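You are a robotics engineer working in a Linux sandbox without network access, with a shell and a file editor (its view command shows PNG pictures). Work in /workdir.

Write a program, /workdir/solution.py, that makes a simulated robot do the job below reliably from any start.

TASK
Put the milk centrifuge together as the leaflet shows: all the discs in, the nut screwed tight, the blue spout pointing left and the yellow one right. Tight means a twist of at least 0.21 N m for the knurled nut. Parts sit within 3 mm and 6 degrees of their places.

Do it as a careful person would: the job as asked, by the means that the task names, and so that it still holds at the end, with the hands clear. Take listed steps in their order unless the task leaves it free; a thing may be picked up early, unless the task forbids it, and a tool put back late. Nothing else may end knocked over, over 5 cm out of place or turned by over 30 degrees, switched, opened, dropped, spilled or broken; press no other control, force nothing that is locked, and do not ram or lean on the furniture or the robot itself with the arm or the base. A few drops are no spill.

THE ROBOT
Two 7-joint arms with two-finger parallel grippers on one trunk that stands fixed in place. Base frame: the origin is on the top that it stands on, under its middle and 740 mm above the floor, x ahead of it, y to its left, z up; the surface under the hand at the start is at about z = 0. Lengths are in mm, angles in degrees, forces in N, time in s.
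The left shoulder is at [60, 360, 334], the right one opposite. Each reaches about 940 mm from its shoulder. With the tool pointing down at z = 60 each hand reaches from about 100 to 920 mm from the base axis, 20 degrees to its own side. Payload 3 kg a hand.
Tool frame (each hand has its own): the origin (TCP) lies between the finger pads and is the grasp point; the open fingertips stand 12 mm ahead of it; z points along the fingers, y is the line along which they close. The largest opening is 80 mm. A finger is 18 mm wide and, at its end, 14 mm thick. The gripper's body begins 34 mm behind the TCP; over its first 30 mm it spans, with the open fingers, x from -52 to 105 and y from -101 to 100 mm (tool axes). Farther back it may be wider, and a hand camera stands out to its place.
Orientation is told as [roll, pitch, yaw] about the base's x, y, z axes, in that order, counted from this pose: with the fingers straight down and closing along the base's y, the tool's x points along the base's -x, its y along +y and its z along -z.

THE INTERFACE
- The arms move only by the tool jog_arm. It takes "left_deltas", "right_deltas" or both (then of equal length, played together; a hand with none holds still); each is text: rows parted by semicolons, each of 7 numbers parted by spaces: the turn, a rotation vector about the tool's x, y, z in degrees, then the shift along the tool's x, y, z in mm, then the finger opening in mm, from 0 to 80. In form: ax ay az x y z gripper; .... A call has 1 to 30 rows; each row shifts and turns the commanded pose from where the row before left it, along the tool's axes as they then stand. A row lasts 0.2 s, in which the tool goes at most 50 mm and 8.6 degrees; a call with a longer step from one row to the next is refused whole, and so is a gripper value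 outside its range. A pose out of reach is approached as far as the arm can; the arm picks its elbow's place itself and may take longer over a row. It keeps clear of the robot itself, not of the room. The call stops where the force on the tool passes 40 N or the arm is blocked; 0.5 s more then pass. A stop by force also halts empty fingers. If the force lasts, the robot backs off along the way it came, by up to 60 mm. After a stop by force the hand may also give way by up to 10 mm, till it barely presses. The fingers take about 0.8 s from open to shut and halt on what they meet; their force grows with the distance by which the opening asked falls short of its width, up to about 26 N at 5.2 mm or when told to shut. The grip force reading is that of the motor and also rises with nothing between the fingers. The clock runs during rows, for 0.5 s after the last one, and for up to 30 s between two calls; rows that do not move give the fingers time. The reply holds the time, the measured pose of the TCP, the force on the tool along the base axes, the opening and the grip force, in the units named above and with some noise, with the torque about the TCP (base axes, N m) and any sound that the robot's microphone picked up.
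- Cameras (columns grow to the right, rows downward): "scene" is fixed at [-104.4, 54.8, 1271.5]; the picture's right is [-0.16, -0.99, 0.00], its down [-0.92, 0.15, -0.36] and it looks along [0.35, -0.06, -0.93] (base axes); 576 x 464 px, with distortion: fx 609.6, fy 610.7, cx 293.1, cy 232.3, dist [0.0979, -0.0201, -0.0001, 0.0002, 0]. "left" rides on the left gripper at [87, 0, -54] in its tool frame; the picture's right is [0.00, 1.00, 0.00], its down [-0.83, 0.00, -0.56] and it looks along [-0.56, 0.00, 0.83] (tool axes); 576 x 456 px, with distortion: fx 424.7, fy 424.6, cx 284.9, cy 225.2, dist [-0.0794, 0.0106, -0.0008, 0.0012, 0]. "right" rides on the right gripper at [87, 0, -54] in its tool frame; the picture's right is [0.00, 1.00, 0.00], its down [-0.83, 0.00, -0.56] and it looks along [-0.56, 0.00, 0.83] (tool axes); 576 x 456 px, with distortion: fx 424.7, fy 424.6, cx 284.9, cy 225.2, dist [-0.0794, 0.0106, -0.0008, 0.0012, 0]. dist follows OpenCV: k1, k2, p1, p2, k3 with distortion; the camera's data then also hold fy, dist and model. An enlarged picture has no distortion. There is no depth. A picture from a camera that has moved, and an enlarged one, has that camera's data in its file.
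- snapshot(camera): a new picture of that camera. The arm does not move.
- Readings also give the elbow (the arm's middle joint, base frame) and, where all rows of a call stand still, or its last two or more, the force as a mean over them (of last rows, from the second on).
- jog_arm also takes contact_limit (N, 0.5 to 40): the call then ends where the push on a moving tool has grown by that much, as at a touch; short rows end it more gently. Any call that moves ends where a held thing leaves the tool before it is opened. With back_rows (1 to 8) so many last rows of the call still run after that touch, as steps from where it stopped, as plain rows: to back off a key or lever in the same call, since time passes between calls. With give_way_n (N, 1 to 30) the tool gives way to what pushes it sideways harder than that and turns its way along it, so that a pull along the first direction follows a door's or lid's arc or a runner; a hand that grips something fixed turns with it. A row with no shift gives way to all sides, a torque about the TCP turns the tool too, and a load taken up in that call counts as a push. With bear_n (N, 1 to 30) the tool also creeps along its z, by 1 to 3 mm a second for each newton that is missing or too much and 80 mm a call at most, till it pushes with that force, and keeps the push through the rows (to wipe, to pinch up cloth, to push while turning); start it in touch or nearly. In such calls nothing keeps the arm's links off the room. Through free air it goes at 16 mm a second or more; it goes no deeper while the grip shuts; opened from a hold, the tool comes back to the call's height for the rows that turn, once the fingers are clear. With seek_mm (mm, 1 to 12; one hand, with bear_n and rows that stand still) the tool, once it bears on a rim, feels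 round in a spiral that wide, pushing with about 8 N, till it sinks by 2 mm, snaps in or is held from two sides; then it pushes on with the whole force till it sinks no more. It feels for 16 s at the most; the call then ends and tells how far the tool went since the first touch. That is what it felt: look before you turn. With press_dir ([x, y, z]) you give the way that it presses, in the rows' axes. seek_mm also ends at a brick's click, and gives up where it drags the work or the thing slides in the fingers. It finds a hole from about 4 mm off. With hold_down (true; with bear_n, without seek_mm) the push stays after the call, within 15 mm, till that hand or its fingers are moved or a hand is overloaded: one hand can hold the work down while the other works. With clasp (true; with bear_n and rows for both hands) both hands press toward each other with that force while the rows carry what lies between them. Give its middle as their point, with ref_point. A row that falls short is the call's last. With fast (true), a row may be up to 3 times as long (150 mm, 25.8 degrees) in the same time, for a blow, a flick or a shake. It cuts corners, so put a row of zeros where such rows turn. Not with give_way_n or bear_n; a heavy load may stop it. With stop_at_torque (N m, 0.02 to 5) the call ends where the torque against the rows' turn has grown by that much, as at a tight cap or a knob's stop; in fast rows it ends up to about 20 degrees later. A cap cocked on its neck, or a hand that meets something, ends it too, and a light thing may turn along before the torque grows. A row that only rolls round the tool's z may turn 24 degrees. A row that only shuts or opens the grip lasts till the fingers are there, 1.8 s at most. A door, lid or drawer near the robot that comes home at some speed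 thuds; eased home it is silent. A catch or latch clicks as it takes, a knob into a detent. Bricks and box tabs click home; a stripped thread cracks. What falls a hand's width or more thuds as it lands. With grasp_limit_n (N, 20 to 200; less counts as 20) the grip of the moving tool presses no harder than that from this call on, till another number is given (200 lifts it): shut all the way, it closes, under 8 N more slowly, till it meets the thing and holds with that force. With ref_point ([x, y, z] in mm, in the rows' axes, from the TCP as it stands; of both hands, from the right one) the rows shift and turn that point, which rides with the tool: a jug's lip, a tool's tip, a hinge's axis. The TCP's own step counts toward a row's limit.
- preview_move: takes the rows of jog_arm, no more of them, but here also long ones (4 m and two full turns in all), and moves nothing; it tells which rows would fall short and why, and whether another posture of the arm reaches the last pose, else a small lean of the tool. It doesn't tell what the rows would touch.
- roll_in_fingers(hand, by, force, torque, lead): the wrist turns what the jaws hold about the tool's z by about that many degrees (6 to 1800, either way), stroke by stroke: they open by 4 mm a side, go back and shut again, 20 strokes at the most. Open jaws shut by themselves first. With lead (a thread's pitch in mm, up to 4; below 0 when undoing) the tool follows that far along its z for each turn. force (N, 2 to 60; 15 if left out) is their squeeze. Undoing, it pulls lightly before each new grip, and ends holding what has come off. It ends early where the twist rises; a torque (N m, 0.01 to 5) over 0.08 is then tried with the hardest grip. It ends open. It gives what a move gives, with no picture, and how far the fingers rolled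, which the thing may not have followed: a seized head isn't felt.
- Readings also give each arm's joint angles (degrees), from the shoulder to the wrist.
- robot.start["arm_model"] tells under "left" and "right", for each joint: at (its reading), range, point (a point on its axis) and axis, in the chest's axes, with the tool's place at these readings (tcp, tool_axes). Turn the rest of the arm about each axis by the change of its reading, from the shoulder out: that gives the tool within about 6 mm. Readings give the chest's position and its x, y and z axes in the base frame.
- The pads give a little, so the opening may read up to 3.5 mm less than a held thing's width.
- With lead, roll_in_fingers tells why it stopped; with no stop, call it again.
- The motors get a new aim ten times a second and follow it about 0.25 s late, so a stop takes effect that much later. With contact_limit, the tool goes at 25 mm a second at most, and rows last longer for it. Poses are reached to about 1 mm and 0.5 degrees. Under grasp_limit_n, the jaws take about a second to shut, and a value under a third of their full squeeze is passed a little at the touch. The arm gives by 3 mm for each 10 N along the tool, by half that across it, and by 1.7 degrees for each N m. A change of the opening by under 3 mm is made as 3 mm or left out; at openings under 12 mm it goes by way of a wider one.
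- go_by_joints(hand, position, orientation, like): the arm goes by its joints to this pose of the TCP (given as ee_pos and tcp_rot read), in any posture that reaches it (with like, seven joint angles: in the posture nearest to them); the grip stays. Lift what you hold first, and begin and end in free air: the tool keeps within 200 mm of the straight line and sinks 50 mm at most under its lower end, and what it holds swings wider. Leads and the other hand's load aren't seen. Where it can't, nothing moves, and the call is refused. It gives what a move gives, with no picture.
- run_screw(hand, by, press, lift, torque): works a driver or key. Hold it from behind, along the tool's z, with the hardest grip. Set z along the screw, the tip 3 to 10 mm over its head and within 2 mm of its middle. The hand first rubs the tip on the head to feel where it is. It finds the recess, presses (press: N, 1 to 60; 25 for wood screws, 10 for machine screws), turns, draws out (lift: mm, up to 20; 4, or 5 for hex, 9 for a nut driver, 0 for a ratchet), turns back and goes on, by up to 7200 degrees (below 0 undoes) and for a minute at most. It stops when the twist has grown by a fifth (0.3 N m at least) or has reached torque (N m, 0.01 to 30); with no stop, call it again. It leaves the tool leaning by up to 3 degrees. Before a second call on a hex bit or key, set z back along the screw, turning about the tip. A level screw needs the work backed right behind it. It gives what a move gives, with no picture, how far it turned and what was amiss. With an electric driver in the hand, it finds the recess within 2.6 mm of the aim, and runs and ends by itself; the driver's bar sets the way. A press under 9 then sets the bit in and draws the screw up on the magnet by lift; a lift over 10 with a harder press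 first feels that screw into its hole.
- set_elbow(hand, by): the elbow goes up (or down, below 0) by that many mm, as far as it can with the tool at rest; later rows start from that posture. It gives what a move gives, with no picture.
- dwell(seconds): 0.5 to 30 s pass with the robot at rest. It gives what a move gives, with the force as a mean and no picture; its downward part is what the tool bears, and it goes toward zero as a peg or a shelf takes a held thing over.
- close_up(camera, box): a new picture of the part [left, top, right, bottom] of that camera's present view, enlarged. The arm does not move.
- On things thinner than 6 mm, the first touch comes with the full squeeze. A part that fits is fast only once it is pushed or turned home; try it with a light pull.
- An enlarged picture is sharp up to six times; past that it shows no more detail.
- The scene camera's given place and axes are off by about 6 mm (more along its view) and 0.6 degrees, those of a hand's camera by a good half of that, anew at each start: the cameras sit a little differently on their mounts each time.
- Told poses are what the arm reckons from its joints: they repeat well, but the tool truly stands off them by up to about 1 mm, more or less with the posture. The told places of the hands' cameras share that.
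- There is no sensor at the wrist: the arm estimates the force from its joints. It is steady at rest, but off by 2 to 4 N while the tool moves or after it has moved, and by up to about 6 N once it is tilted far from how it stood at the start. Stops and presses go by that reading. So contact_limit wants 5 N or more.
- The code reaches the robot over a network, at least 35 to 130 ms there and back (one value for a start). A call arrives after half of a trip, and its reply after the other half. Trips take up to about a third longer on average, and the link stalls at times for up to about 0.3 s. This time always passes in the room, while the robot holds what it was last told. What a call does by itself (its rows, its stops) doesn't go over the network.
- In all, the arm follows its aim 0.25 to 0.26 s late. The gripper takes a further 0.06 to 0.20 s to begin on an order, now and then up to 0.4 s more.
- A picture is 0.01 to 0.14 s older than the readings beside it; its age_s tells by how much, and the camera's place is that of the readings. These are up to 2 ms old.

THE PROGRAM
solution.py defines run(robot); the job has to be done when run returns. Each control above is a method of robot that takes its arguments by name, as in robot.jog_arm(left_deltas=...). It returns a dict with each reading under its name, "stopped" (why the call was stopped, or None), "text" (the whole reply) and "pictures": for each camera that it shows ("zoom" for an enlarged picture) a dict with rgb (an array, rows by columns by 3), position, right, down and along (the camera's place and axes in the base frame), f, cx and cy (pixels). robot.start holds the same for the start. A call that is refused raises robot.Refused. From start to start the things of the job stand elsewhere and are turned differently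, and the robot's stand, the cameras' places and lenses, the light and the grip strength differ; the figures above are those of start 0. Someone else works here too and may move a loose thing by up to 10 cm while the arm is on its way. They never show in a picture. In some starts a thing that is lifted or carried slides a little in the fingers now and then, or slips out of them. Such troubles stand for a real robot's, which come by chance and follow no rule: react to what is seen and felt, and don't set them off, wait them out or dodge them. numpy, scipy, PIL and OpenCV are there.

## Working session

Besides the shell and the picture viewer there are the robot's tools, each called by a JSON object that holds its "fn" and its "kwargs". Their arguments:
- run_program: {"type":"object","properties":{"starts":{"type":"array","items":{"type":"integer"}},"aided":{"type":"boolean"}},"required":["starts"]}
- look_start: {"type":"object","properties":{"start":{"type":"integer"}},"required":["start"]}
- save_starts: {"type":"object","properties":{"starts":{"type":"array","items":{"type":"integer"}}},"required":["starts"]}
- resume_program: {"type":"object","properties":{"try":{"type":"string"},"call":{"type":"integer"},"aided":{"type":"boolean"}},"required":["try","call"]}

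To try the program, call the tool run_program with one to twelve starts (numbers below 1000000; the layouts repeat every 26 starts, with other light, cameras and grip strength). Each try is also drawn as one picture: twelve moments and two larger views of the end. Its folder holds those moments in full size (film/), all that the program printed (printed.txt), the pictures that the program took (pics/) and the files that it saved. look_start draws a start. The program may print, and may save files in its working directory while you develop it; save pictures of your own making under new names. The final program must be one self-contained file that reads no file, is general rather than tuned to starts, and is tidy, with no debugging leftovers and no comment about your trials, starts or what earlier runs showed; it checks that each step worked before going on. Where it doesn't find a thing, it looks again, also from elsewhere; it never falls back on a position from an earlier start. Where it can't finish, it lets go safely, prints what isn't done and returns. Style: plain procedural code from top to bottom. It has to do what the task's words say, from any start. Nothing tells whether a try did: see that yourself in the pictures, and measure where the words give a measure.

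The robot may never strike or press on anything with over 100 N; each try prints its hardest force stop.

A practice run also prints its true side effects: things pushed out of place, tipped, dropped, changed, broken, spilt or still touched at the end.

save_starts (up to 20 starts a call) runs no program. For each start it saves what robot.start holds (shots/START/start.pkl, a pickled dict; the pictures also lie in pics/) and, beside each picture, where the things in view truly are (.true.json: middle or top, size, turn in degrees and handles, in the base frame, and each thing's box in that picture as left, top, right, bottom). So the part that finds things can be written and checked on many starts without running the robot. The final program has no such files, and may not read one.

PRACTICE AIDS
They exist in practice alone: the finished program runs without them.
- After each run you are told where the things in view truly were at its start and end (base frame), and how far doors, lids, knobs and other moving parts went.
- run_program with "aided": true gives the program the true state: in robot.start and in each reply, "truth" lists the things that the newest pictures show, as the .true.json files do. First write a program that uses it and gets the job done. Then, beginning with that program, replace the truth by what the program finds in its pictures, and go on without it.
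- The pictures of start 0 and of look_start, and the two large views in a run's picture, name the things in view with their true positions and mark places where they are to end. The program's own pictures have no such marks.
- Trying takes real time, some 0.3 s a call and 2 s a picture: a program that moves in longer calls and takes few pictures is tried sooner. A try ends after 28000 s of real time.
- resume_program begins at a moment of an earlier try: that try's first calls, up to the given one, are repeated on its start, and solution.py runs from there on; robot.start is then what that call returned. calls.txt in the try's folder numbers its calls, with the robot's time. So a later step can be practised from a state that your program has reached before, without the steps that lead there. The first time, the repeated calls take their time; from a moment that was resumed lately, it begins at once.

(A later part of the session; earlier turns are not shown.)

```bash
cd /workdir; cmp solution.py final_054.py && echo "solution.py is the file that ran"; awk '{printf "%s:%s:%s ", $1,int($2),substr($4,1,4)}' runs/054_start193/calls.txt | tr ' ' '\n' | grep -A6 ':prev' | grep -v go_b | tr '\n' ' ' | cut -c1-5000
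```

```text
solution.py is the file that ran
42:92:prev 43:94:jog_ 44:94:snap 45:95:jog_ 46:95:snap 47:96:jog_ 48:96:jog_ -- 69:126:prev 70:127:jog_ 71:127:snap 72:128:jog_ 73:129:snap 74:129:jog_ 75:130:jog_ -- 102:168:prev 103:170:jog_ 104:170:snap 105:171:jog_ 106:171:snap 107:172:jog_ 108:172:jog_ -- 134:205:prev 135:207:jog_ 136:207:snap 137:208:jog_ 138:208:snap 139:209:jog_ 140:210:jog_ -- 158:246:prev 159:247:jog_ 160:247:snap 161:248:jog_ 162:248:snap 163:251:jog_ -- 208:369:prev 209:370:jog_ 210:370:snap 211:371:jog_ 212:371:snap 213:373:jog_ -- 256:484:prev 257:485:jog_ 258:485:snap 259:487:jog_ 260:487:snap 261:489:jog_ -- 304:597:prev 305:598:jog_ 306:598:snap 307:599:jog_ 308:599:snap 309:601:jog_ -- 354:720:prev 355:721:jog_ 356:722:snap 357:723:jog_ 358:723:snap 359:725:jog_ -- 402:836:prev 403:837:jog_ 404:837:snap 405:838:jog_ 406:838:snap 407:839:jog_ 408:840:jog_ -- 433:871:prev 434:873:jog_ 435:873:snap 436:874:jog_ 437:874:snap 438:875:jog_ 439:876:jog_ -- 465:906:prev 466:908:jog_ 467:908:snap 468:909:jog_ 469:909:snap 470:911:jog_ -- 517:1006:prev 518:1008:jog_ 519:1008:snap 520:1009:jog_ 521:1009:snap 522:1010:jog_ 523:1011:jog_ -- 556:1071:prev 557:1073:jog_ 558:1073:snap 559:1074:jog_ 560:1074:snap 561:1075:jog_ 562:1075:jog_ -- 594:1122:prev 595:1123:jog_ 596:1123:snap 597:1124:jog_ 598:1124:snap 599:1125:jog_ 600:1126:jog_ -- 630:1172:prev 631:1173:jog_ 632:1173:snap 633:1174:jog_ 634:1174:snap 635:1175:jog_ 636:1176:jog_ -- 661:1208:prev 662:1209:jog_ 663:1209:snap 664:1210:jog_ 665:1210:snap 666:1212:jog_ -- 678:1238:prev 679:1239:jog_ 680:1239:snap 681:1241:jog_ 682:1241:snap 683:1243:jog_ -- 735:1352:prev 736:1353:jog_ 737:1353:snap 738:1354:jog_ 739:1354:snap 740:1356:jog_ -- 786:1459:prev 787:1461:jog_ 788:1461:snap 789:1462:jog_ 790:1462:snap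 791:1464:jog_ -- 836:1563:prev 837:1564:jog_ 838:1564:snap 839:1565:jog_ 840:1565:snap 841:1566:jog_ 842:1567:jog_ -- 894:1680:prev 895:1682:jog_ 896:1682:snap 897:1684:jog_ -- 947:1792:prev 948:1794:jog_ 949:1794:snap 950:1796:jog_ 953:1801:snap -- 991:1889:prev 992:1890:jog_ 993:1890:snap 994:1891:jog_ 995:1891:snap 996:1893:jog_ -- 1042:1996:prev 1043:1997:jog_ 1044:1997:snap 1045:1998:jog_ 1046:1998:snap 1047:2001:jog_ -- 1093:2097:prev 1094:2098:jog_ 1095:2098:snap 1096:2099:jog_ 1097:2099:snap 1098:2101:jog_ -- 1110:2127:prev 1111:2128:jog_ 1112:2128:snap 1113:2129:jog_ 1114:2129:snap 1115:2131:jog_ -- 1167:2244:prev 1168:2245:jog_ 1169:2245:snap 1170:2246:jog_ 1171:2246:snap 1172:2248:jog_ -- 1218:2345:prev 1219:2346:jog_ 1220:2346:snap 1221:2348:jog_ 1224:2353:snap -- 1263:2450:prev 1264:2451:jog_ 1265:2451:snap 1266:2452:jog_ 1267:2452:snap 1268:2454:jog_ -- 1314:2554:prev 1315:2555:jog_ 1316:2555:snap 1317:2557:jog_ 1318:2557:snap 1319:2559:jog_ -- 1365:2656:prev 1366:2657:jog_ 1367:2657:snap 1368:2658:jog_ 1369:2658:snap 1370:2660:jog_ 
```

View /workdir/runs/054_start193/film.png

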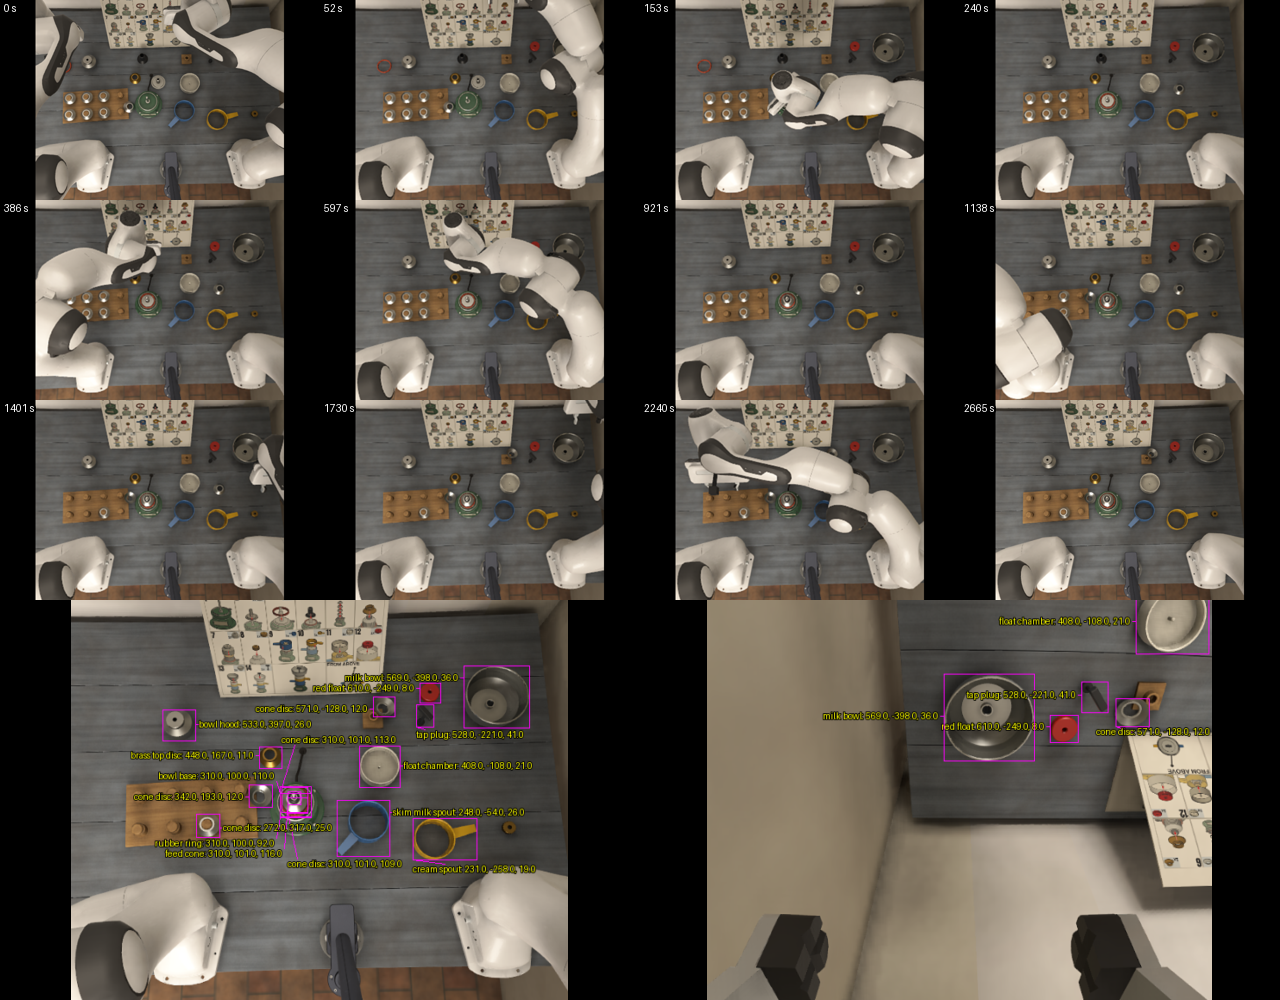

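View /workdir/runs/054_start175/film.png

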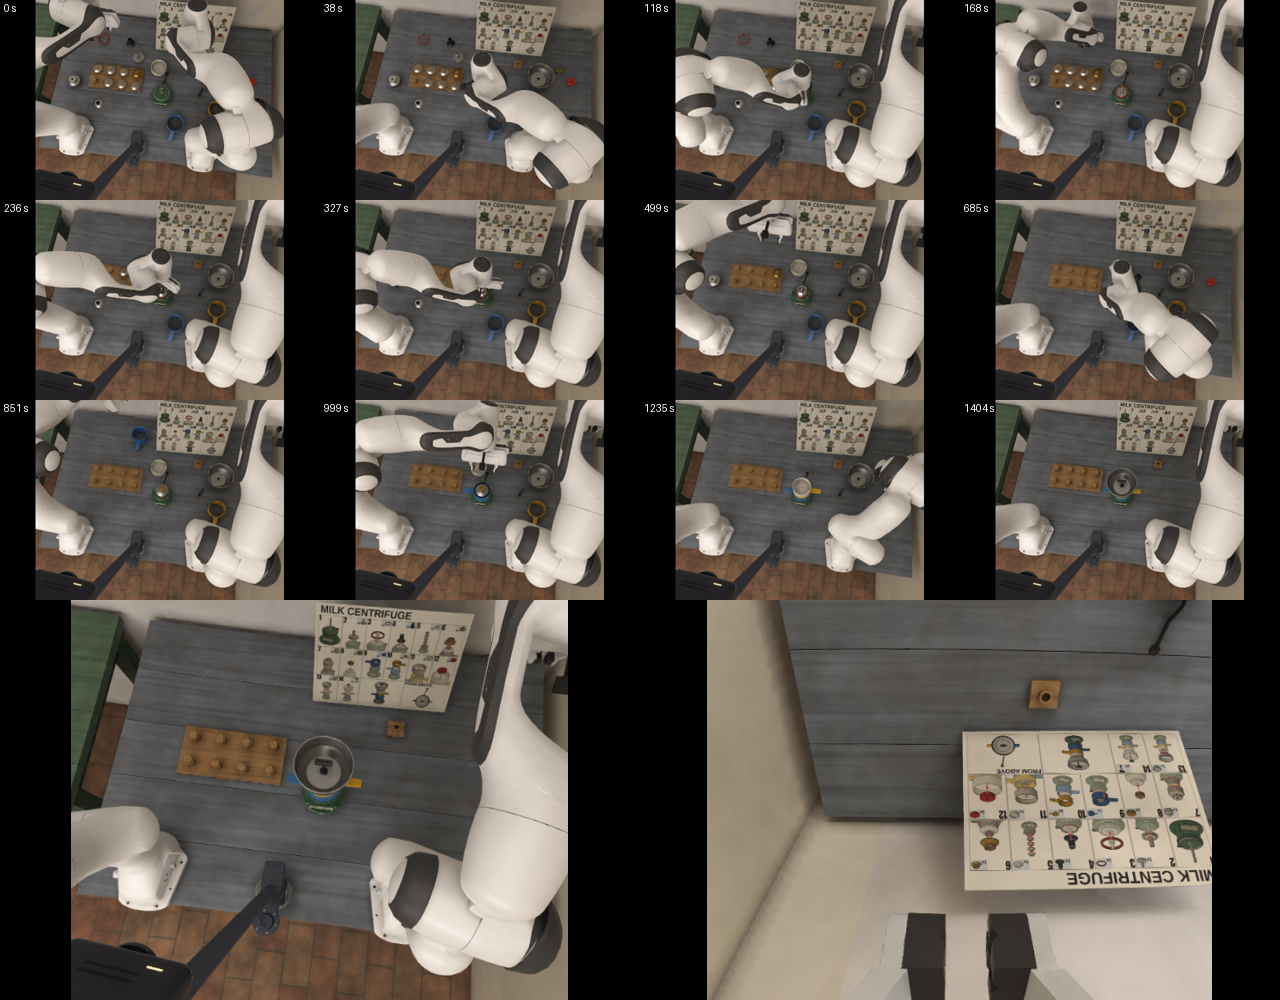

